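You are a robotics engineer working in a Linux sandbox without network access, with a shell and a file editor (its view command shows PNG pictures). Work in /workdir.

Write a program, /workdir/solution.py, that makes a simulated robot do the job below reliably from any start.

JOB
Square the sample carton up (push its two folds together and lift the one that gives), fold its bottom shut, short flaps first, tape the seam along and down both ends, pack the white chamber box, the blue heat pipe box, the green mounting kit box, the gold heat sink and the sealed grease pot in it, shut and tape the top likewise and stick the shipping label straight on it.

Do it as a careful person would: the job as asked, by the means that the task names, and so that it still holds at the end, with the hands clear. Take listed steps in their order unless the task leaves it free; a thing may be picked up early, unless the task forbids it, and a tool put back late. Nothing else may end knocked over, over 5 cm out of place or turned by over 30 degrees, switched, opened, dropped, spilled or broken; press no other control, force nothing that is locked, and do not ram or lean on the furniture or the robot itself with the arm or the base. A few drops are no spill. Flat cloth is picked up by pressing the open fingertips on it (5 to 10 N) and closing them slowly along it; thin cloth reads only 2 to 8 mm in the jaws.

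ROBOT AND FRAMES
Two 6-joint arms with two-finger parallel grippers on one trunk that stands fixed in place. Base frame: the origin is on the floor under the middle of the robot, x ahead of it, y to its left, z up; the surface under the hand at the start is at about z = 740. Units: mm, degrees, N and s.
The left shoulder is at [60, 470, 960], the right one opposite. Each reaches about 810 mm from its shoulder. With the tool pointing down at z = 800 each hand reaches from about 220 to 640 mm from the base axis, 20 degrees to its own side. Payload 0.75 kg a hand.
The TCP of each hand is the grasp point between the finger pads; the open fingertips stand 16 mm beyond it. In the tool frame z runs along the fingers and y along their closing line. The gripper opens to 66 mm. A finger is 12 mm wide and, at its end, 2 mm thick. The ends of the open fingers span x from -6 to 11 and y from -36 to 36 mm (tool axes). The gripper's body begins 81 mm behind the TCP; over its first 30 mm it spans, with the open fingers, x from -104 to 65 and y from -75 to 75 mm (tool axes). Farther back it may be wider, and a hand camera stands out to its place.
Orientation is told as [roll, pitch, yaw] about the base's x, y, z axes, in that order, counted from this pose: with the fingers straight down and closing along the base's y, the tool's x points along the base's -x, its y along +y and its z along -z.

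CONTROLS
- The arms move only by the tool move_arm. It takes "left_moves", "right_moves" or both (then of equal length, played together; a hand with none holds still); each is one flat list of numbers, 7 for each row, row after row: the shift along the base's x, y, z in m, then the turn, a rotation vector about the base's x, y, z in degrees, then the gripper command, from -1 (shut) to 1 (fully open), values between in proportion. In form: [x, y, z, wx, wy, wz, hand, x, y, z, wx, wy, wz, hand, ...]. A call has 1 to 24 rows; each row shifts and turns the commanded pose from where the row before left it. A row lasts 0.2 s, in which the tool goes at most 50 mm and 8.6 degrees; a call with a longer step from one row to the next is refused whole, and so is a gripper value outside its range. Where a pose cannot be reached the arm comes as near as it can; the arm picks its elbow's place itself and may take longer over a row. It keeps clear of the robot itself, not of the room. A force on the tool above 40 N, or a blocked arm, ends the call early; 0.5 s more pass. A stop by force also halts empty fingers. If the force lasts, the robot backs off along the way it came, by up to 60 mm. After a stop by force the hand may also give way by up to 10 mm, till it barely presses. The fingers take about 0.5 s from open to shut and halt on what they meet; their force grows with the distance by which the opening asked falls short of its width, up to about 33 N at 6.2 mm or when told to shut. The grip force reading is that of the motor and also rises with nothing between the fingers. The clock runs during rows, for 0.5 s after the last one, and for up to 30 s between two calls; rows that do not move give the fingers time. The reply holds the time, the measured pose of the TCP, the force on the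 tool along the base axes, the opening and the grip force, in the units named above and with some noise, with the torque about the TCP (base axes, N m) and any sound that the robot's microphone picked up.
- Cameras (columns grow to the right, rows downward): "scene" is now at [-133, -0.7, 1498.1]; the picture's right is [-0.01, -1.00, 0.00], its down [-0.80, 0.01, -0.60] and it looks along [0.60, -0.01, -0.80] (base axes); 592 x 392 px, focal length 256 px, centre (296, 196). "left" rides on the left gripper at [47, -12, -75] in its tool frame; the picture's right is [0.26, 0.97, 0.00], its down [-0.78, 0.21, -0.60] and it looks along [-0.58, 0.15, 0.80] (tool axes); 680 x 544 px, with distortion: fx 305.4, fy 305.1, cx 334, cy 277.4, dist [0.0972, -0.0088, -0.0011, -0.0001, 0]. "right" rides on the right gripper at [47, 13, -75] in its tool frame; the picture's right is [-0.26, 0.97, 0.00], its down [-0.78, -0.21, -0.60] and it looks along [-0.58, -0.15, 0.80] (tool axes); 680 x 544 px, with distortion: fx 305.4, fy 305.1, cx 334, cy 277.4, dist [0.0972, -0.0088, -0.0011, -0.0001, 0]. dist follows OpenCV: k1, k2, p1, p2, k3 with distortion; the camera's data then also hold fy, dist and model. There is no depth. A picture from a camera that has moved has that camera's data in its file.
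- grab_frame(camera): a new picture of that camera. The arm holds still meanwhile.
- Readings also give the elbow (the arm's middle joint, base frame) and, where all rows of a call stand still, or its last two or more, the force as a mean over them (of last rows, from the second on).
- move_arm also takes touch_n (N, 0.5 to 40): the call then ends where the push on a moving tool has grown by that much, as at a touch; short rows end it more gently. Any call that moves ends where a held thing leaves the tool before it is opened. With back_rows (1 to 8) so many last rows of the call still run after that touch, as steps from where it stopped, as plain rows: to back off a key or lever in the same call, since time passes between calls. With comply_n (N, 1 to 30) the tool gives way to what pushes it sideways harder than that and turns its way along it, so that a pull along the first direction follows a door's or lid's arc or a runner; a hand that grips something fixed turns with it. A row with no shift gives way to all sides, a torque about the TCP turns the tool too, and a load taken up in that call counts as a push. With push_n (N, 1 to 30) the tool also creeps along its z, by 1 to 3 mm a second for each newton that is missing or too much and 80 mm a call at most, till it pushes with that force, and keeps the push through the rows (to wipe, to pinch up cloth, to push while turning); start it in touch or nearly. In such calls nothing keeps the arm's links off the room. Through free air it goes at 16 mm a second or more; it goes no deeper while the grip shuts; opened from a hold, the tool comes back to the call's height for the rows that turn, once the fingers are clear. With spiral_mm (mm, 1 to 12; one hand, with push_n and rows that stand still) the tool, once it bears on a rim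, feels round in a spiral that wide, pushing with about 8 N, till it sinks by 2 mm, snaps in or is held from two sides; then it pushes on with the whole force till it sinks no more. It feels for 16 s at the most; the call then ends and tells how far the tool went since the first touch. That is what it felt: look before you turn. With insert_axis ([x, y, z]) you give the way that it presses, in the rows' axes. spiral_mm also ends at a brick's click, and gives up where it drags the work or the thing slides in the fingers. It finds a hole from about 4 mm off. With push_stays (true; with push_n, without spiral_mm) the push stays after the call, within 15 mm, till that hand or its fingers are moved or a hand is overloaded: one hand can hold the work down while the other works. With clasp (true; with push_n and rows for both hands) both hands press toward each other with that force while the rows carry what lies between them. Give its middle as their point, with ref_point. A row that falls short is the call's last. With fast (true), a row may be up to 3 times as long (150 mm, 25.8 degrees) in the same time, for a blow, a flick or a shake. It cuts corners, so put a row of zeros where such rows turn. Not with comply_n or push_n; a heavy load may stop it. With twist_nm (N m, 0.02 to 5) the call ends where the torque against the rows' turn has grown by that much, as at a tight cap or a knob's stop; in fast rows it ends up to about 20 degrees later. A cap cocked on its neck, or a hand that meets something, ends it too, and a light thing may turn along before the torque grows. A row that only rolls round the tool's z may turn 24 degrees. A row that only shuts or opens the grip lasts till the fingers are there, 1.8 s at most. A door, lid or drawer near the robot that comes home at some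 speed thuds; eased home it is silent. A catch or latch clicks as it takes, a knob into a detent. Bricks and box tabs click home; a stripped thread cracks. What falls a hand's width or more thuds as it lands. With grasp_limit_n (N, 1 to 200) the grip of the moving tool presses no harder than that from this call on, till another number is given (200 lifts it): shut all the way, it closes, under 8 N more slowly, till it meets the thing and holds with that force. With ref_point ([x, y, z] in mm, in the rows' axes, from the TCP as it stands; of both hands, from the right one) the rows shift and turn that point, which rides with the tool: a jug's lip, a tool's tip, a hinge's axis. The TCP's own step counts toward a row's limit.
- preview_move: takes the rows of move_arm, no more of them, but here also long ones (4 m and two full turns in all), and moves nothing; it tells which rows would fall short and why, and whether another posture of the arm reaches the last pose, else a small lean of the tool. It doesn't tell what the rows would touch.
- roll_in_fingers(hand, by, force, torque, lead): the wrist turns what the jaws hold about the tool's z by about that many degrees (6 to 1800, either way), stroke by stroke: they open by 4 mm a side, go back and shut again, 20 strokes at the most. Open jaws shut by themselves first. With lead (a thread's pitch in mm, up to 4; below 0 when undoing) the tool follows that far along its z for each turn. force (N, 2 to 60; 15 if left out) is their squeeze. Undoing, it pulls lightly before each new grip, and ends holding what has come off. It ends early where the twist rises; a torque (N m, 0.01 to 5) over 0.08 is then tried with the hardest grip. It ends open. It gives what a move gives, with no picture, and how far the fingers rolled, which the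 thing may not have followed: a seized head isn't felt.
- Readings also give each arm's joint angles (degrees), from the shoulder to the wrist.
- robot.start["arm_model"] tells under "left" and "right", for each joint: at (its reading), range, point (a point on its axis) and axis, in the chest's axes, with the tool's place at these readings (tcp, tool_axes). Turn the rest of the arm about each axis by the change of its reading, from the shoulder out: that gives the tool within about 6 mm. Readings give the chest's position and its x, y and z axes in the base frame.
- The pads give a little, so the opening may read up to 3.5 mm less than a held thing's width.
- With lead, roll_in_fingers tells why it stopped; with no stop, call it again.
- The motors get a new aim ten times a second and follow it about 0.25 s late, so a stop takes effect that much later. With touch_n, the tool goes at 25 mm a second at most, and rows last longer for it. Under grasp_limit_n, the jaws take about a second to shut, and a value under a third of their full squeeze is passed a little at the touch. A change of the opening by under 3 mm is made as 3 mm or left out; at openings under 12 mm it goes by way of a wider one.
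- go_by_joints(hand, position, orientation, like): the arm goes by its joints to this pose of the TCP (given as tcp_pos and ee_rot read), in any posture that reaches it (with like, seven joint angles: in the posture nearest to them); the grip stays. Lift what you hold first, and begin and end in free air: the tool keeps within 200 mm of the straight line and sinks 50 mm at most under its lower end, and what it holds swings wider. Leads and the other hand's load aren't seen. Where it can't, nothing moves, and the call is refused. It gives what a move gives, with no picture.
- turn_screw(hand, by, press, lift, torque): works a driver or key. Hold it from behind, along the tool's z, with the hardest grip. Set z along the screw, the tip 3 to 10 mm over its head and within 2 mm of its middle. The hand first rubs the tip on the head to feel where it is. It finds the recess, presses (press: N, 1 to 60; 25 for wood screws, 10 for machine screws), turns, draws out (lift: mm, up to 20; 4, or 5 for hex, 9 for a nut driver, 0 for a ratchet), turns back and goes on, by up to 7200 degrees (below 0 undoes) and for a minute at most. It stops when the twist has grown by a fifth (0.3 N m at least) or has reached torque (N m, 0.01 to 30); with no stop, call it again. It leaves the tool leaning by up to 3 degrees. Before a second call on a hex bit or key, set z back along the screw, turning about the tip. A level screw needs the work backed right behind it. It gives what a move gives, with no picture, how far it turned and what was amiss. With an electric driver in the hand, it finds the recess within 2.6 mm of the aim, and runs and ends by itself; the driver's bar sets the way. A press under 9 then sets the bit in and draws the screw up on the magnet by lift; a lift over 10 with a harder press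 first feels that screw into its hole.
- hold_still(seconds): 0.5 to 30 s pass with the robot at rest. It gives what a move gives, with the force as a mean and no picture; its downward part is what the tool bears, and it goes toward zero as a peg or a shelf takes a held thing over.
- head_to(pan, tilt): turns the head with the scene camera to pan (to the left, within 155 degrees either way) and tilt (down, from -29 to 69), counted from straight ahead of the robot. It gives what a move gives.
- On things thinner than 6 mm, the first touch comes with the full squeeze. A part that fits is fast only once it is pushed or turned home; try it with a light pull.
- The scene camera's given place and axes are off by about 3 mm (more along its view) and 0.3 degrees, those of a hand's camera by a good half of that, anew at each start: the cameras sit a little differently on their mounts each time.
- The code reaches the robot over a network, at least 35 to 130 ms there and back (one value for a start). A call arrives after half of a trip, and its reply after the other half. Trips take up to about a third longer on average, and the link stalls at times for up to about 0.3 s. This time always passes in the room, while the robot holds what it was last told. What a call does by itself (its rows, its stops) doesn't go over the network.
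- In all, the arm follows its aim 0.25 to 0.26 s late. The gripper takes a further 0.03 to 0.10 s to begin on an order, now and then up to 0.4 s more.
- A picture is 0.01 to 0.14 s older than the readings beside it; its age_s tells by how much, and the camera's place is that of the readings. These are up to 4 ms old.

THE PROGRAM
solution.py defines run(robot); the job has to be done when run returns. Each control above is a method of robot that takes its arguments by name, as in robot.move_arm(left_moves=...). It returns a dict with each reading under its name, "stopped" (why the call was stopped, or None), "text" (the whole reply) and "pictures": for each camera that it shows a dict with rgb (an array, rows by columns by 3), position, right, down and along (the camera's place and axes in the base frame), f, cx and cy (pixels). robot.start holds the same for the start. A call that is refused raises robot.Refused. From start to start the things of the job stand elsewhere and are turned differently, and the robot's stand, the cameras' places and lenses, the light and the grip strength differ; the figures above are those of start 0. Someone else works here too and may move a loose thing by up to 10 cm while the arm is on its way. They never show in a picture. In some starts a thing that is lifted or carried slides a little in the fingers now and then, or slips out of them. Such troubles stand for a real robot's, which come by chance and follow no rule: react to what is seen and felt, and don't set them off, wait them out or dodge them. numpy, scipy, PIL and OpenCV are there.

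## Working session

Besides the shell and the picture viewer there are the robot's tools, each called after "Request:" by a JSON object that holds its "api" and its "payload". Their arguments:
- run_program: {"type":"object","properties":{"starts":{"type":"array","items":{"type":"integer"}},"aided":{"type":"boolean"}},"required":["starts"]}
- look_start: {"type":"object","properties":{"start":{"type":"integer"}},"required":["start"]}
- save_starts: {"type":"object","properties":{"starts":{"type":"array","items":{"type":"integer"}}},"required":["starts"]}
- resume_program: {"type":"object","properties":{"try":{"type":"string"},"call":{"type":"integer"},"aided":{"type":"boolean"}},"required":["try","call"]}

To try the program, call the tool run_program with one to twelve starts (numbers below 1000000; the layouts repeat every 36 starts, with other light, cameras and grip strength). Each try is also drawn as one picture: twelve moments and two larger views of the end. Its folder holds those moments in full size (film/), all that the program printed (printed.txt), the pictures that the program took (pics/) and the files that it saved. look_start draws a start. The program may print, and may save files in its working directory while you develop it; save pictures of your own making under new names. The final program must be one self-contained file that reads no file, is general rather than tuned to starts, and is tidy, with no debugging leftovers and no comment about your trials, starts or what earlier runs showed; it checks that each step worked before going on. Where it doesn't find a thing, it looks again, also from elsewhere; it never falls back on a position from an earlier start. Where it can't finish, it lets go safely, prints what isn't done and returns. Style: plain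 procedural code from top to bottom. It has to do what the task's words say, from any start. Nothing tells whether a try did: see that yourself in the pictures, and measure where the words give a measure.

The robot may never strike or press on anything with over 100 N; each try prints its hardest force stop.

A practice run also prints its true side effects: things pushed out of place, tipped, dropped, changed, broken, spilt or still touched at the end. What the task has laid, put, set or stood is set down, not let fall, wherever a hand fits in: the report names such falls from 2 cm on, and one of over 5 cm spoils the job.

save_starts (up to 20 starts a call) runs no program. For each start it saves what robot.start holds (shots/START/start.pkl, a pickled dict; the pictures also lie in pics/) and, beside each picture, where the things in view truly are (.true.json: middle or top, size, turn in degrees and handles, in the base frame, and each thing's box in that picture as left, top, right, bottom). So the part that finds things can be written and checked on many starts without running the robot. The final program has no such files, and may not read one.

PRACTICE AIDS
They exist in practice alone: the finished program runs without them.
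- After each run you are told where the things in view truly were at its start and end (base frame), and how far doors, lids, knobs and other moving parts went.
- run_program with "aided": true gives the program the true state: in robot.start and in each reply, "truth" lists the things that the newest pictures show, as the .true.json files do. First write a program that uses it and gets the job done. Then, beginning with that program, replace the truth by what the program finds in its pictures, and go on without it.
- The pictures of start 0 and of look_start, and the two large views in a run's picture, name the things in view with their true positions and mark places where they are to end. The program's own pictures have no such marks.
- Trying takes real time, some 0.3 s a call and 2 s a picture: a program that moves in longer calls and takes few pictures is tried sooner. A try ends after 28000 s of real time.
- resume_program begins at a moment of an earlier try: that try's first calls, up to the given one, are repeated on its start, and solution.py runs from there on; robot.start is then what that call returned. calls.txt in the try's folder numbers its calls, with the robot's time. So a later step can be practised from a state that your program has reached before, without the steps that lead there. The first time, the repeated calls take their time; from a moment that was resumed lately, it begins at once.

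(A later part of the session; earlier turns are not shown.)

```bash
cd /workdir && cat fin/2_*.py | head -150; cat dev/fv.py
```

```text
SIZES = {'white': A(100, 56, 28), 'gold': A(70, 50, 30), 'green': A(70, 45, 30), 'pot': A(43, 43, 34), 'blue': A(170, 34, 26)}
AREA = (190, 770, -640, 620)
def camera_of(picture):
    """A camera's place and lens, with its picture and maps of how light and how brown it is."""
    u, _, v = np.linalg.svd(np.column_stack([picture['right'], picture['down'], picture['along']]).astype(float))
    rgb = np.asarray(picture['rgb'], np.float32); soft = cv2.GaussianBlur(rgb, (0, 0), 0.7); red, blue, light = soft[..., 0], soft[..., 2], soft.max(2)
    grey = (light > 90) & (light < 248) & (red < 1.45 * blue) & (blue < 1.3 * red)
    warm = red - blue * (np.median(red[grey] / blue[grey]) if grey.sum() > 100 else 1.1)
    lens = A((picture['f'], 0, picture['cx']), (0, picture.get('fy', picture['f']), picture['cy']), (0, 0, 1))
    return dict(p=A(*picture['position']), R=u @ v, lens=lens, dist=A(*picture.get('dist', [0] * 5)), rgb=rgb, warm=warm, share=warm / (red + 12), light=light, dark=0.3 * np.percentile(light, 90), blind=[])
def project(cam, points):
    """The pixels at which points show; those behind the camera fall outside its picture."""
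    c = (np.asarray(points, float) - cam['p']) @ cam['R']; z = np.maximum(c[..., 2], 1e-3); x, y = c[..., 0] / z, c[..., 1] / z
    k1, k2, p1, p2 = cam['dist'][:4]; r2 = np.minimum(x * x + y * y, 3.5); gain = 1 + k1 * r2 + k2 * r2 * r2
    bent = np.stack([x * gain + 2 * p1 * x * y + p2 * (r2 + 2 * x * x), y * gain + p1 * (r2 + 2 * y * y) + 2 * p2 * x * y], -1)
    return bent * cam['lens'].diagonal()[:2] + cam['lens'][:2, 2]
def rays(cam, pixels):
    flat = cv2.undistortPoints(np.asarray(pixels, float).reshape(-1, 1, 2), cam['lens'], cam['dist']).reshape(-1, 2)
    ways = np.column_stack([flat, np.ones(len(flat))]) @ cam['R'].T
    return ways / np.linalg.norm(ways, axis=1, keepdims=True)
def sample(image, pixels):
    pixels = np.clip(pixels, -9, 9999).astype(np.float32)
    return cv2.remap(image, pixels[..., 0], pixels[..., 1], cv2.INTER_LINEAR)
def level_grid(z, box, cell):
    X, Y = np.meshgrid(np.arange(box[0], box[1], cell), np.arange(box[2], box[3], cell), indexing='ij')
    return np.stack([X, Y, np.full(X.shape, float(z))], -1)
def top_view(cam, image, z, box, cell):
    """The picture laid on the level plane at height z; rows run along x and columns along y."""
    return sample(image, project(cam, level_grid(z, box, cell)))
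def balanced(cam):
    """The picture with the bare table's colour as (1, 1, 1)."""
    if 'even' not in cam:
        seen = top_view(cam, cam['rgb'], TABLE, (230, 680, -560, 440), 6).reshape(-1, 3); light = seen.max(1)
        bare = seen[(light > cam['dark']) & (light < 1.7 * seen.min(1))]
        cam['even'] = (cam['rgb'] + 0.5) / (np.median(bare, 0) if len(bare) > 20 else np.float32(150))
    return cam['even']
def edge_marks(boards, gap):
    """Points along the boards' edges: board, axis of the edge, and place in shares of the half sizes."""
    marks = []
    for i, (_, _, half) in enumerate(boards):
        for k in np.flatnonzero(half > 5):
            n = max(2, int(2 * half[k] / gap))
            marks += [(i, k, *np.roll([(j + 0.5) / n * 2 - 1, a, b], k)) for a in (-1, 1) for b in (-1, 1) for j in range(n)]
    return np.array(marks)
def mark_points(boards, marks):
    middle, axes, half = (np.array(v) for v in zip(*boards)); i = marks[:, 0].astype(int)
    return middle[i] + np.einsum('nij,nj->ni', axes[i], half[i] * marks[:, 2:]), axes[i, :, marks[:, 1].astype(int)]
def outline(cam, boards, marks):
    """The marks that lie on the boards' outline in this picture, their pixels and the outward directions there."""
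    points, along = mark_points(boards, marks); sight = points - cam['p']; far = np.linalg.norm(sight, axis=1); pixels = project(cam, points)
    keep = np.all((pixels > 3) & (pixels < A(*cam['light'].shape[::-1]) - 4), axis=1) & (sight @ cam['R'][:, 2] > 0.45 * far)
    points, along, sight, far, pixels, marks = (v[keep] for v in (points, along, sight, far, pixels, marks))
    out = np.cross(sight / far[:, None], along); size = np.linalg.norm(out, axis=1); out /= np.maximum(size, 1e-6)[:, None]
    hit = [np.isfinite(first_hit(boards, cam['p'], sight + out * by)) for by in (0.25, -0.25, 6, -6)]
    out *= np.where(hit[0], -1, 1)[:, None]
    keep = (hit[0] != hit[1]) & np.where(hit[0], ~hit[3], ~hit[2]) & (size > 0.25)
    normal = (project(cam, points + along) - pixels)[:, ::-1] * A(1, -1); normal /= np.linalg.norm(normal, axis=1, keepdims=True) + 1e-9
    normal *= np.sign(((project(cam, points + out) - pixels) * normal).sum(1))[:, None]
    return marks[keep], pixels[keep], normal[keep]
def card_edges(cam, pixels, normal, reach):
    """Whether brown card ends within reach of each pixel, along its normal, and how far off."""
    steps = np.arange(-reach - 4, reach + 4.1, 0.5); at = pixels[:, None] + normal[:, None] * steps[:, None]
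    warm, share, light = (map_coordinates(cam[k], [at[..., 1], at[..., 0]], order=1, cval=0) for k in ('warm', 'share', 'light'))
    i = np.arange(8, len(steps) - 8)
    inside = (share[:, i - 5] > 0.22) & (share[:, i - 8] > 0.22) & (warm[:, i - 5] > 12)
    outside = (share[:, i + 7] < np.minimum(0.25, 0.6 * share[:, i - 6])) & (light[:, i + 7] > cam['dark'])
    a, b, c = (warm[:, i + j - 2] - warm[:, i + j + 2] for j in (-1, 0, 1))
    score = np.where(inside & outside & (b >= a) & (b >= c), b * (1 - 0.3 * np.abs(steps[i]) / reach), 0)
    best = np.arange(len(pixels)), score.argmax(1)
    return score[best] > 4, steps[i][best[1]] + 0.25 * (a - c)[best] / np.minimum((a - 2 * b + c)[best], -1e-6)
def fit_outline(scene, guess, spread, reaches, gap=14):
    """Fits x so that the outline of scene(x) = (cameras, boards) lies on the card's edge. Also tells what share of it does."""
    x = A(*guess); spread = A(*spread); marks = edge_marks(scene(x)[1], gap)
    def miss(x):
        cams, boards = scene(x)
        return np.concatenate([((project(cam, mark_points(boards, m)[0]) - at) * normal).sum(1) for cam, (m, at, normal) in zip(cams, found)])
    for reach in reaches:
        cams, boards = scene(x); found = []; shown = 0
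        for cam in cams:
            m, pixels, normal = outline(cam, boards, marks)
            good, off = card_edges(cam, pixels, normal, reach) if len(m) else (np.zeros(0, bool), np.zeros(0))
            found.append((m[good], (pixels + normal * off[:, None])[good], normal[good]))
            shown += (map_coordinates(cam['light'], (pixels + 3.5 * normal).T[::-1], order=1) > cam['dark']).sum()
        error = miss(x)
        if len(error) < 12: return x, 0.0
        J = np.column_stack([(miss(x + d) - error) / 0.01 for d in np.diag(spread) * 0.01]); step = np.zeros(len(x)); soft = max(0.6, reach / 4)
        for _ in range(6):
            weight = 1 / (1 + ((error + J @ step) / soft) ** 2) / (2 * soft) ** 2
            step = np.linalg.solve(J.T @ (J * weight[:, None]) + np.eye(len(x)), -J.T @ (weight * error) - (x - guess) / spread)
        x = x + step * spread
    return x, (np.abs(miss(x)) < 1.5).sum() / max(shown, 20)
def search_outline(cam, boards, shifts):
    """The shift that lays the boards' outline best round brown card: score, x, y."""
    marks, _, normal = outline(cam, boards, edge_marks(boards, 14)); pixels = project(cam, shifts[:, None] + mark_points(boards, marks)[0])
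    card = np.where(cam['light'] < cam['dark'], 0.5, cam['share'] > 0.22).astype(np.float32)
    score = sum(np.sign(-by) * sample(card, pixels + by * normal) for by in (-5, -2, 2, 5)).mean(1) / 2 - np.linalg.norm(shifts, axis=1) / 2500
    return score.max(), *shifts[score.argmax(), :2]
def find_flat(cam):
    """Where the flat carton lies, as (x, y, yaw), or None."""
    card = np.where(cam['light'] < cam['dark'], 0, np.where((cam['share'] > 0.25) & (cam['share'] < 0.68), 1, -1)).astype(np.float32)
    box, cell = (-20, 800, -560, 400), 5; seen = top_view(cam, card, TABLE + 12, box, cell); best = (2200, None)
    u, v = (np.indices((113, 113)) - 56) * cell
    for yaw in range(-140, -39, 3):
        along, across = np.abs(u * cos(yaw) + v * sin(yaw)), np.abs(v * cos(yaw) - u * sin(yaw))
        mask = 2 * ((along < 205) & (across < 137)) - 1 * ((along < 225) & (across < 157))
        score = cv2.filter2D(seen, -1, mask.astype(np.float32), borderType=cv2.BORDER_CONSTANT); i, j = np.unravel_index(score.argmax(), score.shape)
        if score[i, j] > best[0]: best = score[i, j], A(box[0] + i * cell, box[2] + j * cell, yaw)
    if best[1] is None: return None
    place, share = fit_outline(lambda x: ([cam], shape(lying(*x))), best[1], [20, 20, 5], [6, 4, 3])
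    return place if share > 0.3 else None
def find_carton(cam, posture, near, angles, long, short):
    """Fits x, y, yaw, the walls' angle and the long flaps' folds, close to near. Also tells how well that fits."""
    shifts = level_grid(0, (-132, 133, -132, 133), 6).reshape(-1, 3); tried = []
    for angle in angles:
        for turn in range(-30, 31, 5):
            score, x, y = search_outline(cam, shape(posture(near[0], near[1], near[2] + turn, angle), (long, long), (short, short)), shifts)
            tried.append((score - abs(turn) / 600, near[0] + x, near[1] + y, near[2] + turn, angle, long, long))
    spread = [10, 10, 4, 12 if posture is lying else 2] + [12 if long % 90 else 4] * 2
    return fit_outline(lambda x: ([cam], shape(posture(*x[:4]), x[4:], (short, short))), A(*max(tried)[1:]), spread, [6, 4, 3, 2], gap=9)
def find_leaflet(cam):
    """The leaning instruction board, told by its nine drawings of the carton: a list with its box, or an empty one."""
    drawings = A((153, 220), (51, 225), (-52, 229), (-151, 231), (153, 135), (52, 139), (-49, 129), (101, 50), (-100, 49))
    spots = np.vstack([middle + ring(0, 0, 0, 1)[::2, :2] * size for size in (A(14, 12), A(24, 20), A(52, 44)) for middle in drawings])
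    weight = np.repeat(A(1.5, 1.5, -3), len(spots) // 3) / len(spots); even = balanced(cam)
    brown = np.clip((even[..., 0] - even[..., 2]) / (even[..., 0] + 0.1) / 0.2, 0, 1); feet = level_grid(TABLE, (560, 880, -240, 280), 6).reshape(-1, 3); best = (0.3, [])
    for yaw in range(-12, 13, 3):
        R = Rz(yaw) @ Ry(29); score = sample(brown, project(cam, feet[:, None] + spots @ R[:, 1:].T)) @ weight
        if score.max() > best[0]: best = score.max(), [(feet[score.argmax()] + 150 * R[:, 2], R, A(6, 214, 154))]
    return best[1]
def find_table(cam):
    """The x of the table's near edge, as far as it can be seen, and the y of its left edge."""
    light = np.log(cam['light'] + 20)
    rise = np.median(np.diff(top_view(cam, light, TABLE, (190, 310, -600, 420), 4), axis=0), axis=1)
    drop = -np.median(np.diff(top_view(cam, light, TABLE, (290, 560, 340, 760), 4), axis=1), axis=0)
    near = np.flatnonzero(np.convolve(rise, np.ones(3), 'same') > 0.2)
    return 190.0 + 4 * near.max(initial=0), 342.0 + 4 * np.convolve(drop, np.ones(3), 'same').argmax()
def solid(name, x, y, yaw):
    """The box that a thing on the table fills; the label's is that of its feeder."""
    R = Rz(yaw)
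    if name == 'gun': return A(x, y, TABLE + 29), R, A(154, 62, 29)
    if name == 'label': return A(x, y, TABLE + 38) + R @ A(0, 26, 0), R, A(60, 59, 38)
    return A(x, y, TABLE + SIZES[name][2] / 2), R, SIZES[name] / 2
def looks_of(name):
    """The height at which a thing is matched, and its convex parts that stand out: colour, points from there, weight."""
    if name == 'label': return 75, [('light', corners(A(38, 57, 0)), 1), ('shade', corners(A(60, 59, 37), (0, 26, -38)), 0.4)]
    if name == 'stuck label': return 0, [('bright', corners(A(38, 57, 0)), 1)]
    if name == 'gun':
        roll = np.vstack([ring(33, 8, z, 54) for z in (-23, 25)])
        return 29, [('red', corners(A(64, 9.5, 14), (-89, -17, 0)), 1), ('red', ring(33, 8, 27, 35), 0.6), ('warm', roll, 0.5)]
    size = SIZES[name]
"""offline helpers for the final code"""
import json,glob,re,sys,pickle,time,os
for f in sorted(glob.glob('/workdir/fin/[1-9]_*.py')): exec(compile(open(f).read(),f,'exec'))
np.set_printoptions(suppress=True,linewidth=200,precision=1); cv2.setNumThreads(1)
def load(f):
    j=json.load(open(f[:-4]+'.json')); j['rgb']=cv2.imread(f)[:,:,::-1]; return camera_of(j)
def truth(st):
    return {t['name']:t for c in ('scene','left','right') for t in json.load(open(f'/workdir/shots/{st%36}/pics/000_{c}.true.json'))['things']}
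def sheet(name,ims,cols):
    ims=[np.clip(i,0,255).astype(np.uint8) for i in ims]; h=max(i.shape[0] for i in ims); w=max(i.shape[1] for i in ims)
    ims=[cv2.copyMakeBorder(i,0,h-i.shape[0],0,w-i.shape[1],0) for i in ims]
    while len(ims)%cols: ims.append(ims[0]*0)
    cv2.imwrite(f'/workdir/v/{name}.png',np.vstack([np.hstack(ims[i:i+cols]) for i in range(0,len(ims),cols)]))
def calls(run): return pickle.load(open(f'/workdir/runs/{run}/calls.pkl','rb'))
def jo(r,h): return np.array(r[h+'_joint angles'],float)[[0,1,3,4,5,6]]*A(SIDE[h],1,1,SIDE[h],1,SIDE[h])
def run_cams(run):
    fs=[f for f in sorted(glob.glob(f'/workdir/runs/{run}/pics/*.png')) if not f.split('/')[-1].startswith('000')]
    C=calls(run); out=[]; last=None; n=sum(c[0]=='grab_frame' for c in C); fs=fs[len(fs)-n:]
    for i,(name,kw,r,st,*_) in enumerate(C):
        if name!='grab_frame': last=r; continue
        f=fs[len(out)]; h=kw['camera']; raw=load(f); raw.update(name=h,file=f,truth={t['name']:t for t in r.get('truth',[])},reply=last,state=st); p,R=raw['p'],raw['R']; raw['told']=p,R
        if h!='scene' and last is not None:
            raw['q']=jo(last,h); t,T=fk(h,raw['q']); raw['mount']=(T.T@(p-t),T.T@R); t,T=fk(h,raw['q']+st['offset'][h]); p,R=t+T@raw['mount'][0],T@raw['mount'][1]
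        fix=st['fix'][h]; out.append(dict(raw,p=p+R@fix[:3],R=R@turn_by(fix[3:])))
    return out
def draw(cam,boards,sc=1,reach=3,im=None):
    im=cv2.resize(cam['rgb'][:,:,::-1],None,fx=sc,fy=sc) if im is None else im
    m,uv,n=outline(cam,boards,edge_marks(boards,8))
    if len(m):
        ok,s=card_edges(cam,uv,n,reach)
        for u,o in zip(uv,ok): cv2.circle(im,tuple(np.round((u+0.5)*sc-0.5).astype(int)),1,(0,255,0) if o else (0,0,255),-1)
    return im
```

```bash
cd /workdir && echo "3 bottom"; python3 dev/gl.py 030_start3 150 175; echo "3 top"; python3 dev/gl.py 030_start3 286 309; echo "5 top"; python3 dev/gl.py 030_start5 295 322; echo "22 top"; python3 dev/gl.py 030_start22 311 337
```

```text
3 bottom
151 cmd [166 -20] 110 bel [164 -28] 110 true [173 8 -25] 110 c[-2 -1] T -0.08 21.6 
152 cmd [166 -68] 110 bel [163 -77] 110 true [172 8 -74] 110 c[-2 -1] T -0.03 21.6 
153 cmd [94 -8] 110 bel [110 -13] 107 true [135 4 -20] 101 c[-2 -1] T -0.72 22.6  rip
154 cmd [94 4] 110 bel [110 -1] 107 true [134 4 -7] 102 c[-2 -1] T -0.70 22.6  rip
155 cmd [94 8] 110 bel [110 4] 107 true [135 4 -3] 101 c[-2 -1] T -0.66 22.6 
156 cmd [94 12] 110 bel [103 13] 109 true [126 4 8] 103 c[-3 0] T -0.34 22.6  rip
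157 cmd [94 16] 110 bel [95 18] 110 true [108 6 16] 108 c[-3 0] T 0.03 21.7 
158 cmd [85 -6] 92 bel [85 10] 92 true [94 4 13] 91 c[-3 0] T 0.24 21.7  rip
162 cmd [-122 -20] 32 bel [0 7] 63 true [6 6 11] 62 c[-2 -4] T -0.32 21.7  rip, rip, rip, rip
163 cmd [-122 -20] 32 bel [-108 -2] 31 true [-103 7 9] 29 c[-2 -4] T -0.73 21.8  rip, rip, rip
164 cmd [-122 -20] 32 bel [-114 -2] 30 true [-108 7 10] 27 c[-2 -4] T -0.63 21.8  rip
165 cmd [-127 -20] 32 bel [-118 -3] 30 true [-112 7 11] 27 c[-2 -4] T -0.66 21.8 
166 cmd [-131 -20] 32 bel [-125 -4] 30 true [-120 8 9] 27 c[-2 -4] T -0.54 21.8 
167 cmd [-135 -20] 32 bel [-128 -4] 30 true [-123 7 8] 27 c[-2 -4] T -0.57 21.8 
168 cmd [-139 -20] 32 bel [-140 -18] 32 true [-138 6 -10] 32 c[-2 -4] T 0.23 21.7 
169 cmd [-129 -14] 30 bel [-134 -16] 31 true [-137 3 -15] 33 c[-2 -4] T 0.64 21.8 
170 cmd [-102 -23] 30 bel [-113 -26] 33 true [-138 -3 -44] 42 c[-2 -4] T 0.88 23.8  rip, rip
171 cmd [-104 -26] 36 bel [-112 -31] 38 true [-139 -2 -46] 48 c[-2 -4] T 0.69 23.8  snap
172 cmd [-171 30] 50 bel [-171 30] 51 true [-195 3 22] 59 c[-2 -4] T 0.21 23.5 
3 top
287 cmd [166 -20] 110 bel [164 -27] 110 true [172 5 -25] 109 c[0 -1] T -0.12 21.5 
288 cmd [166 -68] 110 bel [161 -78] 110 true [169 4 -76] 110 c[0 -1] T 0.01 21.5 
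289 cmd [94 -8] 110 bel [111 -12] 107 true [132 1 -16] 102 c[0 -1] T -0.78 22.2  rip
290 cmd [94 4] 110 bel [111 1] 107 true [131 2 -4] 102 c[0 -1] T -0.66 22.2 
291 cmd [94 8] 110 bel [105 13] 109 true [124 3 7] 104 c[0 -1] T -0.24 22.2  rip
292 cmd [85 -6] 92 bel [87 10] 92 true [93 3 14] 91 c[0 -1] T 0.19 21.7  rip
296 cmd [-122 -20] 32 bel [0 6] 63 true [4 2 11] 62 c[1 0] T -0.10 21.7  rip, rip, rip, rip
297 cmd [-122 -20] 32 bel [-97 -1] 34 true [-94 3 11] 31 c[1 0] T -0.63 21.7  rip, rip, rip
298 cmd [-122 -20] 32 bel [-115 -2] 30 true [-113 4 9] 28 c[1 0] T -0.60 21.7  rip
299 cmd [-127 -20] 32 bel [-118 -2] 30 true [-117 4 10] 27 c[1 0] T -0.70 21.7 
300 cmd [-131 -20] 32 bel [-123 -2] 30 true [-121 3 10] 27 c[1 0] T -0.64 21.7 
301 cmd [-135 -20] 32 bel [-136 -9] 31 true [-134 2 3] 29 c[1 0] T -0.04 21.7 
302 cmd [-139 -20] 32 bel [-139 -18] 32 true [-140 1 -10] 32 c[1 0] T 0.26 21.7 
303 cmd [-129 -14] 30 bel [-135 -15] 32 true [-140 -1 -12] 32 c[1 0] T 0.73 21.7 
304 cmd [-102 -23] 30 bel [-115 -25] 32 true [-139 -7 -41] 41 c[1 0] T 0.88 23.8  rip
305 cmd [-104 -26] 36 bel [-113 -30] 38 true [-141 -7 -44] 47 c[1 0] T 0.82 23.8  snap
306 cmd [-171 30] 50 bel [-170 31] 51 true [-189 2 26] 57 c[1 -1] T 0.25 23.2 
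5 top
296 cmd [166 -20] 110 bel [162 -27] 110 true [158 2 -26] 110 c[5 -1] T -0.12 21.6 
297 cmd [166 -68] 110 bel [160 -78] 110 true [155 3 -76] 111 c[5 -1] T -0.02 21.6 
298 cmd [94 -8] 110 bel [115 -12] 107 true [129 0 -21] 100 c[5 -1] T -0.81 23.0  rip, snap, rip
299 cmd [94 4] 110 bel [115 -2] 107 true [132 0 -12] 100 c[5 -1] T -0.79 23.0  rip
300 cmd [94 8] 110 bel [115 2] 107 true [132 0 -8] 100 c[5 -1] T -0.81 23.0 
301 cmd [94 12] 110 bel [110 15] 108 true [125 2 5] 101 c[5 -1] T -0.50 23.0  rip
302 cmd [94 16] 110 bel [109 16] 108 true [125 2 6] 101 c[5 -1] T -0.46 23.0 
303 cmd [94 20] 110 bel [96 24] 110 true [91 6 23] 110 c[5 -1] T 0.00 21.6 
304 cmd [85 -6] 92 bel [87 10] 93 true [74 -1 13] 95 c[5 -1] T 0.22 21.8  rip, rip
308 cmd [-122 -20] 32 bel [11 11] 63 true [5 -3 11] 62 c[5 -1] T -0.61 21.7  rip, rip, rip
309 cmd [-122 -20] 32 bel [-99 1] 32 true [-99 -3 10] 27 c[5 -1] T -0.71 22.3  rip, rip, rip, rip
310 cmd [-122 -20] 32 bel [-111 0] 30 true [-112 -4 11] 25 c[5 -1] T -0.71 22.4  rip
311 cmd [-127 -20] 32 bel [-115 -1] 29 true [-117 -4 9] 25 c[5 -1] T -0.81 22.4 
312 cmd [-131 -20] 32 bel [-120 -1] 29 true [-119 -3 10] 24 c[5 -1] T -0.81 22.4 
313 cmd [-135 -20] 32 bel [-124 -1] 30 true [-124 -3 10] 24 c[5 -1] T -0.73 22.4 
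314 cmd [-139 -20] 32 bel [-138 -19] 33 true [-149 -5 -22] 33 c[5 -1] T 0.21 21.6 
315 cmd [-129 -14] 30 bel [-129 -17] 31 true [-141 -6 -20] 32 c[5 -1] T 0.54 21.7 
316 cmd [-125 -12] 30 bel [-128 -16] 32 true [-141 -6 -21] 33 c[5 -1] T 0.69 21.7 
317 cmd [-98 -21] 30 bel [-109 -24] 32 true [-142 -13 -47] 41 c[5 -2] T 0.88 23.5 
318 cmd [-100 -24] 36 bel [-108 -30] 38 true [-142 -12 -50] 47 c[5 -2] T 0.83 23.5  snap
319 cmd [-167 30] 50 bel [-163 30] 51 true [-176 3 23] 52 c[5 -2] T 0.27 21.7 
22 top
312 cmd [166 -20] 110 bel [161 -31] 110 true [161 3 -28] 111 c[-1 -2] T -0.03 21.6 
313 cmd [166 -68] 110 bel [163 -76] 110 true [162 0 -72] 111 c[-1 -2] T -0.06 21.6 
314 cmd [94 -8] 110 bel [111 -13] 107 true [133 2 -22] 100 c[-1 -2] T -0.83 23.2  rip, snap, rip
315 cmd [94 4] 110 bel [112 -1] 107 true [132 3 -9] 100 c[-1 -2] T -0.83 23.2  rip
316 cmd [94 8] 110 bel [112 4] 106 true [132 3 -5] 100 c[-1 -2] T -0.84 23.2 
317 cmd [94 12] 110 bel [104 16] 108 true [125 5 8] 102 c[-1 -2] T -0.32 23.2  rip
318 cmd [94 16] 110 bel [103 19] 109 true [123 6 10] 102 c[-1 -2] T -0.22 23.2 
319 cmd [85 -6] 92 bel [85 13] 93 true [84 6 12] 93 c[-1 -2] T 0.20 21.6  rip
323 cmd [-122 -20] 32 bel [0 13] 63 true [2 4 11] 63 c[-1 -2] T -0.39 21.6  rip, rip, rip, rip
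324 cmd [-122 -20] 32 bel [-97 -2] 33 true [-87 6 9] 28 c[-1 -2] T -0.77 22.7  rip, rip, rip
325 cmd [-122 -20] 32 bel [-115 -2] 29 true [-104 5 9] 24 c[-1 -2] T -0.81 22.7  rip
326 cmd [-127 -20] 32 bel [-119 -2] 29 true [-109 6 9] 24 c[-1 -2] T -0.74 22.7 
327 cmd [-131 -20] 32 bel [-124 -2] 29 true [-113 6 9] 24 c[-1 -2] T -0.75 22.7 
328 cmd [-135 -20] 32 bel [-127 -2] 29 true [-117 7 9] 24 c[-1 -2] T -0.79 22.7 
329 cmd [-139 -20] 32 bel [-141 -6] 31 true [-134 5 1] 27 c[-1 -2] T -0.19 22.4 
330 cmd [-143 -20] 32 bel [-143 -20] 33 true [-145 4 -25] 34 c[-1 -2] T 0.28 21.6 
331 cmd [-133 -14] 30 bel [-134 -14] 31 true [-137 2 -20] 32 c[-1 -2] T 0.59 21.6 
332 cmd [-106 -23] 30 bel [-119 -27] 32 true [-138 0 -49] 40 c[-1 -2] T 0.88 23.2  rip, rip
333 cmd [-108 -26] 36 bel [-116 -28] 38 true [-137 1 -47] 46 c[-1 -2] T 0.73 23.2  snap, rip
334 cmd [-175 30] 50 bel [-177 30] 51 true [-175 7 25] 51 c[-1 -2] T 0.24 21.6 
```

```bash
cd /workdir && for s in 0 6 8; do echo "#$s"; grep -E "tape|laid|snap|held|TROUBLE" runs/030_start$s/log.txt | cut -c1-150; done; echo "15 bottom"; python3 dev/gl.py 030_start15 182 206 | tail -17;  echo "15 top"; python3 dev/gl.py 030_start15 330 344 | tail -12; echo "5 top2"; python3 dev/gl.py 030_start5 360 372 | tail -7
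```

```text
#0
75 TROUBLE the grip missed the white thing @ move_good<set_aside<clear_table
152 == tape_bottom 308 cpu 38
161 held [-55 -10 -8 -1.4] 0.41 22 err(e a z) [4 -3 1]
181 TEXT heard: snap, rip, rip roll<down_near_end<lay_tape
183 TEXT heard: snap roll<down_near_end<lay_tape
187 laid False 2 24
200 tape [0 0.29 0.3 0.3 0.28 0.23 0.33] [the top at -100]
200 TROUBLE no tape on the top at -100 @ tape_seam<tape_bottom
212 held [-54 -9 -8 -0.8] 0.41 22 err(e a z) [3 -2 2]
234 TEXT heard: snap roll<down_near_end<lay_tape
238 laid True 1 23
251 tape [0.29 0.29 0.3 0.29 0.28 0.26 0.33] []
259 TROUBLE stopped in row 5 (right hand): the force on the tool passed its limit at 40 N (the readings are from after the stop); the commanded pose i
264 TROUBLE the right hand finds no free way @ route<route_path<travel<park<overview<see_carton<turn_over
#6
139 == tape_bottom 279 cpu 35
148 held [-56 -11 -9 -1.9] 0.41 22 err(e a z) [14 -7 0]
161 TEXT heard: snap roll<along_top<lay_tape
173 TEXT heard: snap roll<down_near_end<lay_tape
177 laid False 2 24
190 tape [-0.04 0 0.01 0 -0.01 0.33 -0.02] [the top at -100 the top at -50 the top at 0 the top at 50 the top at 100 the far end]
190 TROUBLE no tape on the top at -100, the top at -50, the top at 0, the top at 50, the top at 100, the far end @ tape_seam<tape_bottom
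202 held [-57 -9 -8 -1.5] 0.19 22 err(e a z) [11 -2 0]
213 TROUBLE the left hand cannot reach [449. -52. 972.] @ solve<track<go<lay_tape<tape_seam<tape_bottom
217 TEXT heard: snap travel<put_gun<let_go
#8
94 TROUBLE the left hand cannot reach [542.  52. 767.] @ solve<track<move_good<set_aside<clear_table
166 == tape_bottom 333 cpu 40
175 held [-52 -7 -7 -1] 0.51 22 err(e a z) [3 -1 0]
189 TEXT heard: snap roll<along_top<lay_tape
200 TEXT heard: snap roll<down_near_end<lay_tape
204 laid False 2 24
217 tape [-0.04 0.22 -0.05 0.2 0.11 -0.01 0.28] [the top at -100 the top at 0 the near end]
217 TROUBLE no tape on the top at -100, the top at 0, the near end @ tape_seam<tape_bottom
229 held [-51 -7 -7 -0.4] 0.51 22 err(e a z) [3 0 -1]
257 TEXT heard: snap roll<down_near_end<lay_tape
261 laid True 1 24
274 tape [0.41 0.41 0.41 0.41 0.41 0.03 0.28] [the near end]
274 TROUBLE no tape on the near end @ tape_seam<tape_bottom
15 bottom
187 cmd [94 8] 110 bel [113 -1] 107 true [138 1 -7] 101 c[-1 3] T -0.91 22.9 
188 cmd [94 12] 110 bel [110 10] 108 true [133 0 4] 102 c[-1 3] T -0.63 23.0  rip
189 cmd [94 16] 110 bel [108 12] 108 true [131 1 6] 103 c[-1 3] T -0.59 23.0 
190 cmd [94 20] 110 bel [94 20] 110 true [104 6 19] 109 c[-1 3] T 0.04 21.8 
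191 cmd [85 -6] 92 bel [84 10] 93 true [88 2 13] 94 c[-1 3] T 0.28 21.8  rip
195 cmd [-122 -20] 32 bel [-27 4] 50 true [-17 3 10] 48 c[-1 -1] T -0.87 21.9  rip, rip, rip
196 cmd [-122 -20] 32 bel [-113 -2] 29 true [-102 1 10] 25 c[-1 -1] T -0.85 22.4  rip, rip, rip
197 cmd [-127 -20] 32 bel [-118 -3] 29 true [-106 0 9] 25 c[-1 -1] T -0.84 22.4 
198 cmd [-131 -20] 32 bel [-122 -3] 29 true [-110 1 9] 25 c[-1 -1] T -0.83 22.4 
199 cmd [-135 -20] 32 bel [-127 -3] 29 true [-116 0 9] 25 c[-1 -1] T -0.81 22.4 
200 cmd [-139 -20] 32 bel [-130 -3] 29 true [-118 1 9] 25 c[-1 -1] T -0.83 22.4 
201 cmd [-143 -20] 32 bel [-144 -19] 33 true [-142 -2 -18] 33 c[0 -1] T 0.26 21.6 
202 cmd [-133 -14] 30 bel [-136 -18] 31 true [-136 -1 -19] 32 c[0 -1] T 0.58 21.8 
203 cmd [-106 -23] 30 bel [-117 -28] 33 true [-135 -8 -45] 41 c[0 -1] T 0.96 23.2 
204 cmd [-108 -26] 36 bel [-115 -31] 38 true [-135 -7 -45] 46 c[1 0] T 0.77 23.2 
205 cmd [-108 -27] 42 bel [-116 -32] 44 true [-139 -6 -45] 53 c[1 0] T 0.70 23.4  snap
206 cmd [-175 30] 50 bel [-176 26] 51 true [-200 -6 16] 59 c[1 0] T 0.17 23.4 
15 top
330 cmd [85 -6] 92 bel [87 11] 92 true [85 3 14] 93 c[7 4] T 0.16 21.8  rip
334 cmd [-122 -20] 32 bel [-17 7] 54 true [-19 2 10] 53 c[7 3] T -0.69 21.8  rip, rip, rip
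335 cmd [-122 -20] 32 bel [-113 0] 29 true [-113 0 10] 26 c[7 3] T -0.83 22.1  rip, rip, rip
336 cmd [-127 -20] 32 bel [-118 0] 29 true [-116 0 11] 25 c[7 3] T -0.82 22.2 
337 cmd [-131 -20] 32 bel [-122 -1] 29 true [-121 0 10] 26 c[7 3] T -0.84 22.2 
338 cmd [-135 -20] 32 bel [-127 -1] 29 true [-125 -1 10] 26 c[7 3] T -0.79 22.2 
339 cmd [-139 -20] 32 bel [-140 -18] 33 true [-146 -2 -18] 33 c[7 3] T 0.25 21.8 
340 cmd [-129 -14] 30 bel [-134 -16] 32 true [-141 -3 -16] 33 c[7 3] T 0.67 21.8 
341 cmd [-102 -23] 30 bel [-115 -25] 33 true [-142 -6 -41] 40 c[9 2] T 0.95 23.0  rip
342 cmd [-104 -26] 36 bel [-114 -31] 38 true [-142 -5 -44] 46 c[9 2] T 0.87 23.0  rip
343 cmd [-104 -28] 42 bel [-115 -31] 44 true [-144 -4 -43] 52 c[9 2] T 0.77 23.2  snap
344 cmd [-171 30] 50 bel [-170 30] 51 true [-196 1 21] 58 c[9 2] T 0.21 22.7 
5 top2
366 cmd [-127 -20] 32 bel [-117 -3] 29 true [-115 4 9] 24 c[4 -3] T -0.87 22.4 
367 cmd [-131 -20] 32 bel [-121 -2] 30 true [-119 3 10] 24 c[4 -3] T -0.82 22.4 
368 cmd [-135 -20] 32 bel [-136 -11] 32 true [-146 3 -13] 32 c[6 -4] T 0.42 21.4 
369 cmd [-125 -14] 30 bel [-128 -18] 31 true [-140 1 -21] 32 c[6 -4] T 0.60 21.7 
370 cmd [-98 -23] 30 bel [-110 -28] 33 true [-140 -5 -49] 40 c[6 -4] T 0.87 23.3  rip, rip
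371 cmd [-100 -26] 36 bel [-108 -32] 38 true [-139 -4 -51] 46 c[6 -4] T 0.71 23.3  snap, rip
372 cmd [-167 30] 50 bel [-166 29] 51 true [-181 7 21] 53 c[6 -4] T 0.25 21.8 
```

```bash
cd /workdir && echo "0 bottom"; python3 dev/gl.py 030_start0 164 184; echo "6"; python3 dev/gl.py 030_start6 151 174;  echo "8"; python3 dev/gl.py 030_start8 178 201; echo "8 second"; python3 dev/gl.py 030_start8 245 258; ls runs/030_start8/pics | tail -12
```

```text
0 bottom
164 cmd [166 -20] 110 bel [164 -26] 110 true [179 4 -24] 109 c[3 0] T -0.09 21.7 
165 cmd [166 -68] 110 bel [162 -75] 110 true [175 4 -73] 110 c[3 0] T 0.00 21.7 
166 cmd [94 -8] 110 bel [111 -14] 107 true [136 0 -17] 103 c[3 0] T -0.76 22.0  rip, rip
167 cmd [94 4] 110 bel [111 -2] 107 true [136 1 -6] 103 c[3 0] T -0.70 22.0 
168 cmd [94 8] 110 bel [105 10] 109 true [128 3 6] 104 c[3 0] T -0.31 22.2  rip
169 cmd [94 12] 110 bel [102 13] 109 true [126 3 10] 105 c[3 0] T -0.23 22.2 
170 cmd [85 -6] 92 bel [86 10] 92 true [100 2 13] 91 c[3 0] T 0.13 21.7 
174 cmd [-122 -20] 32 bel [-10 4] 59 true [-3 8 11] 58 c[3 -3] T -0.39 21.7  rip, rip, rip
175 cmd [-122 -20] 32 bel [-114 -3] 30 true [-109 12 8] 27 c[3 -3] T -0.74 21.9  rip, rip, rip
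176 cmd [-127 -20] 32 bel [-119 -3] 30 true [-112 12 11] 27 c[3 -3] T -0.74 21.9 
177 cmd [-131 -20] 32 bel [-125 -2] 30 true [-118 12 9] 27 c[3 -3] T -0.62 21.9 
178 cmd [-135 -20] 32 bel [-133 -7] 31 true [-127 12 5] 28 c[3 -3] T -0.32 21.9 
179 cmd [-139 -20] 32 bel [-140 -19] 33 true [-137 13 -11] 32 c[3 -3] T 0.19 21.7 
180 cmd [-129 -14] 30 bel [-134 -18] 31 true [-137 10 -18] 33 c[3 -3] T 0.73 21.9 
181 cmd [-102 -23] 30 bel [-114 -29] 33 true [-135 3 -44] 41 c[3 -3] T 0.96 23.6  snap, rip, rip
182 cmd [-104 -26] 36 bel [-113 -32] 39 true [-136 5 -47] 47 c[3 -3] T 0.88 23.6 
183 cmd [-104 -28] 42 bel [-114 -33] 44 true [-139 4 -45] 53 c[4 -3] T 0.80 23.8  snap
184 cmd [-171 30] 50 bel [-171 28] 51 true [-197 8 20] 60 c[4 -3] T 0.19 23.8 
6
151 cmd [166 -20] 110 bel [163 -28] 110 true [168 12 -23] 108 c[3 -1] T -0.12 21.7 
152 cmd [166 -68] 110 bel [161 -74] 110 true [166 12 -70] 108 c[3 -1] T 0.02 21.7 
153 cmd [94 -8] 110 bel [112 -15] 107 true [131 9 -17] 100 c[3 -1] T -0.75 22.4  rip
154 cmd [94 4] 110 bel [111 -2] 107 true [131 10 -6] 100 c[3 -1] T -0.76 22.8 
155 cmd [94 8] 110 bel [108 8] 108 true [127 10 5] 101 c[3 -1] T -0.45 22.8 
156 cmd [94 12] 110 bel [102 13] 109 true [118 11 11] 103 c[3 -1] T -0.16 22.4 
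157 cmd [85 -6] 92 bel [87 8] 92 true [90 9 13] 90 c[3 -1] T 0.15 21.7 
161 cmd [-122 -20] 32 bel [3 4] 63 true [1 11 12] 61 c[3 -3] T -0.34 21.7  snap
162 cmd [-122 -20] 32 bel [-96 -5] 34 true [-97 14 10] 29 c[3 -3] T -0.72 22.0 
163 cmd [-122 -20] 32 bel [-113 -5] 30 true [-114 12 10] 25 c[3 -3] T -0.63 22.0 
164 cmd [-127 -20] 32 bel [-118 -6] 30 true [-120 13 10] 25 c[3 -3] T -0.75 22.0 
165 cmd [-131 -20] 32 bel [-123 -6] 30 true [-125 12 10] 25 c[3 -3] T -0.68 22.0 
166 cmd [-135 -20] 32 bel [-136 -19] 33 true [-146 12 -16] 32 c[3 -3] T 0.16 21.7 
167 cmd [-125 -14] 30 bel [-129 -19] 31 true [-140 8 -17] 31 c[3 -3] T 0.70 21.7 
168 cmd [-98 -23] 30 bel [-107 -29] 32 true [-141 2 -49] 41 c[3 -3] T 0.87 23.8  rip, rip
169 cmd [-100 -26] 36 bel [-105 -31] 38 true [-139 3 -47] 46 c[3 -3] T 0.65 23.8 
170 cmd [-100 -28] 42 bel [-107 -28] 43 true [-141 4 -41] 51 c[3 -3] T 0.44 23.8 
171 cmd [-100 -29] 48 bel [-108 -28] 49 true [-145 4 -38] 58 c[3 -3] T 0.56 23.8 
172 cmd [-100 -30] 54 bel [-110 -29] 56 true [-147 4 -35] 64 c[3 -3] T 0.71 23.8 
173 cmd [-100 -32] 60 bel [-112 -30] 62 true [-150 5 -33] 71 c[3 -3] T 0.83 23.8  snap
174 cmd [-167 30] 50 bel [-168 27] 51 true [-202 7 17] 58 c[3 -3] T 0.24 23.8 
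8
178 cmd [166 -20] 110 bel [165 -29] 110 true [170 5 -27] 110 c[2 -1] T -0.08 22.0 
179 cmd [166 -68] 110 bel [163 -75] 110 true [168 2 -74] 110 c[2 -1] T 0.01 22.0 
180 cmd [94 -8] 110 bel [110 -12] 107 true [134 3 -21] 101 c[2 -1] T -0.74 23.2  rip
181 cmd [94 4] 110 bel [110 0] 107 true [134 4 -10] 101 c[2 -1] T -0.70 23.2  rip
182 cmd [94 8] 110 bel [109 4] 108 true [134 4 -6] 101 c[2 -1] T -0.74 23.2 
183 cmd [94 12] 110 bel [108 9] 108 true [133 5 1] 101 c[2 -1] T -0.55 23.2 
184 cmd [94 16] 110 bel [101 19] 109 true [126 4 9] 102 c[1 0] T -0.18 23.2 
185 cmd [85 -6] 92 bel [84 14] 93 true [88 4 14] 93 c[1 0] T 0.19 21.7 
189 cmd [-122 -20] 32 bel [-8 5] 58 true [5 11 12] 54 c[2 -6] T -0.72 22.4  snap
190 cmd [-122 -20] 32 bel [-115 -8] 30 true [-103 11 10] 24 c[2 -6] T -0.56 22.8 
191 cmd [-127 -20] 32 bel [-119 -8] 30 true [-106 11 10] 24 c[2 -6] T -0.60 22.8 
192 cmd [-131 -20] 32 bel [-124 -7] 30 true [-111 10 9] 24 c[2 -6] T -0.53 22.8 
193 cmd [-135 -20] 32 bel [-128 -8] 30 true [-116 11 9] 24 c[2 -6] T -0.50 22.8 
194 cmd [-139 -20] 32 bel [-132 -7] 30 true [-119 11 10] 24 c[2 -6] T -0.55 22.8 
195 cmd [-143 -20] 32 bel [-142 -10] 31 true [-130 11 5] 26 c[2 -6] T -0.14 22.4 
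196 cmd [-147 -20] 32 bel [-146 -19] 33 true [-147 10 -20] 33 c[2 -6] T 0.22 21.7 
197 cmd [-137 -14] 30 bel [-137 -16] 31 true [-138 10 -18] 32 c[2 -6] T 0.56 21.7 
198 cmd [-110 -23] 30 bel [-117 -28] 32 true [-138 4 -48] 41 c[2 -6] T 0.83 23.6 
199 cmd [-112 -26] 36 bel [-116 -28] 37 true [-137 4 -47] 46 c[2 -6] T 0.57 23.9  rip
200 cmd [-112 -27] 42 bel [-115 -29] 43 true [-138 4 -45] 52 c[2 -6] T 0.63 23.9  snap
201 cmd [-179 30] 50 bel [-178 28] 51 true [-202 5 15] 59 c[2 -6] T 0.21 23.9 
8 second
245 cmd [-122 -20] 32 bel [-12 8] 57 true [-3 -1 11] 56 c[-2 -3] T -0.66 21.7  rip, rip, rip, rip
246 cmd [-122 -20] 32 bel [-113 -6] 30 true [-100 1 9] 25 c[-2 -3] T -0.61 22.8  rip, rip
247 cmd [-127 -20] 32 bel [-120 -6] 30 true [-105 1 9] 25 c[-2 -3] T -0.65 22.8  rip
248 cmd [-131 -20] 32 bel [-123 -6] 30 true [-107 2 10] 24 c[-2 -3] T -0.65 22.8 
249 cmd [-135 -20] 32 bel [-127 -6] 30 true [-111 2 10] 24 c[-2 -3] T -0.68 22.8 
250 cmd [-139 -20] 32 bel [-131 -7] 30 true [-116 3 10] 24 c[-2 -3] T -0.68 22.8 
251 cmd [-143 -20] 32 bel [-141 -9] 31 true [-125 1 8] 25 c[-2 -3] T -0.23 22.8 
252 cmd [-147 -20] 32 bel [-146 -23] 33 true [-142 -1 -21] 33 c[-2 -3] T 0.29 21.7 
253 cmd [-137 -14] 30 bel [-137 -17] 31 true [-135 -1 -16] 31 c[-2 -3] T 0.53 21.7 
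254 cmd [-133 -12] 30 bel [-136 -16] 31 true [-134 -1 -15] 32 c[-2 -3] T 0.62 21.7 
255 cmd [-106 -21] 30 bel [-115 -26] 32 true [-135 -6 -48] 42 c[-2 -3] T 0.77 23.9 
256 cmd [-108 -24] 36 bel [-113 -28] 38 true [-135 -6 -49] 48 c[-2 -3] T 0.63 23.9 
257 cmd [-108 -25] 42 bel [-114 -30] 44 true [-137 -5 -46] 53 c[-2 -3] T 0.67 23.9  snap
258 cmd [-175 30] 50 bel [-174 29] 51 true [-199 -3 16] 60 c[-2 -3] T 0.20 23.9 
254_right.json
254_right.png
261_right.json
261_right.png
267_right.json
267_right.png
311_scene.json
311_scene.png
312_scene.json
312_scene.png
315_right.json
315_right.png
```

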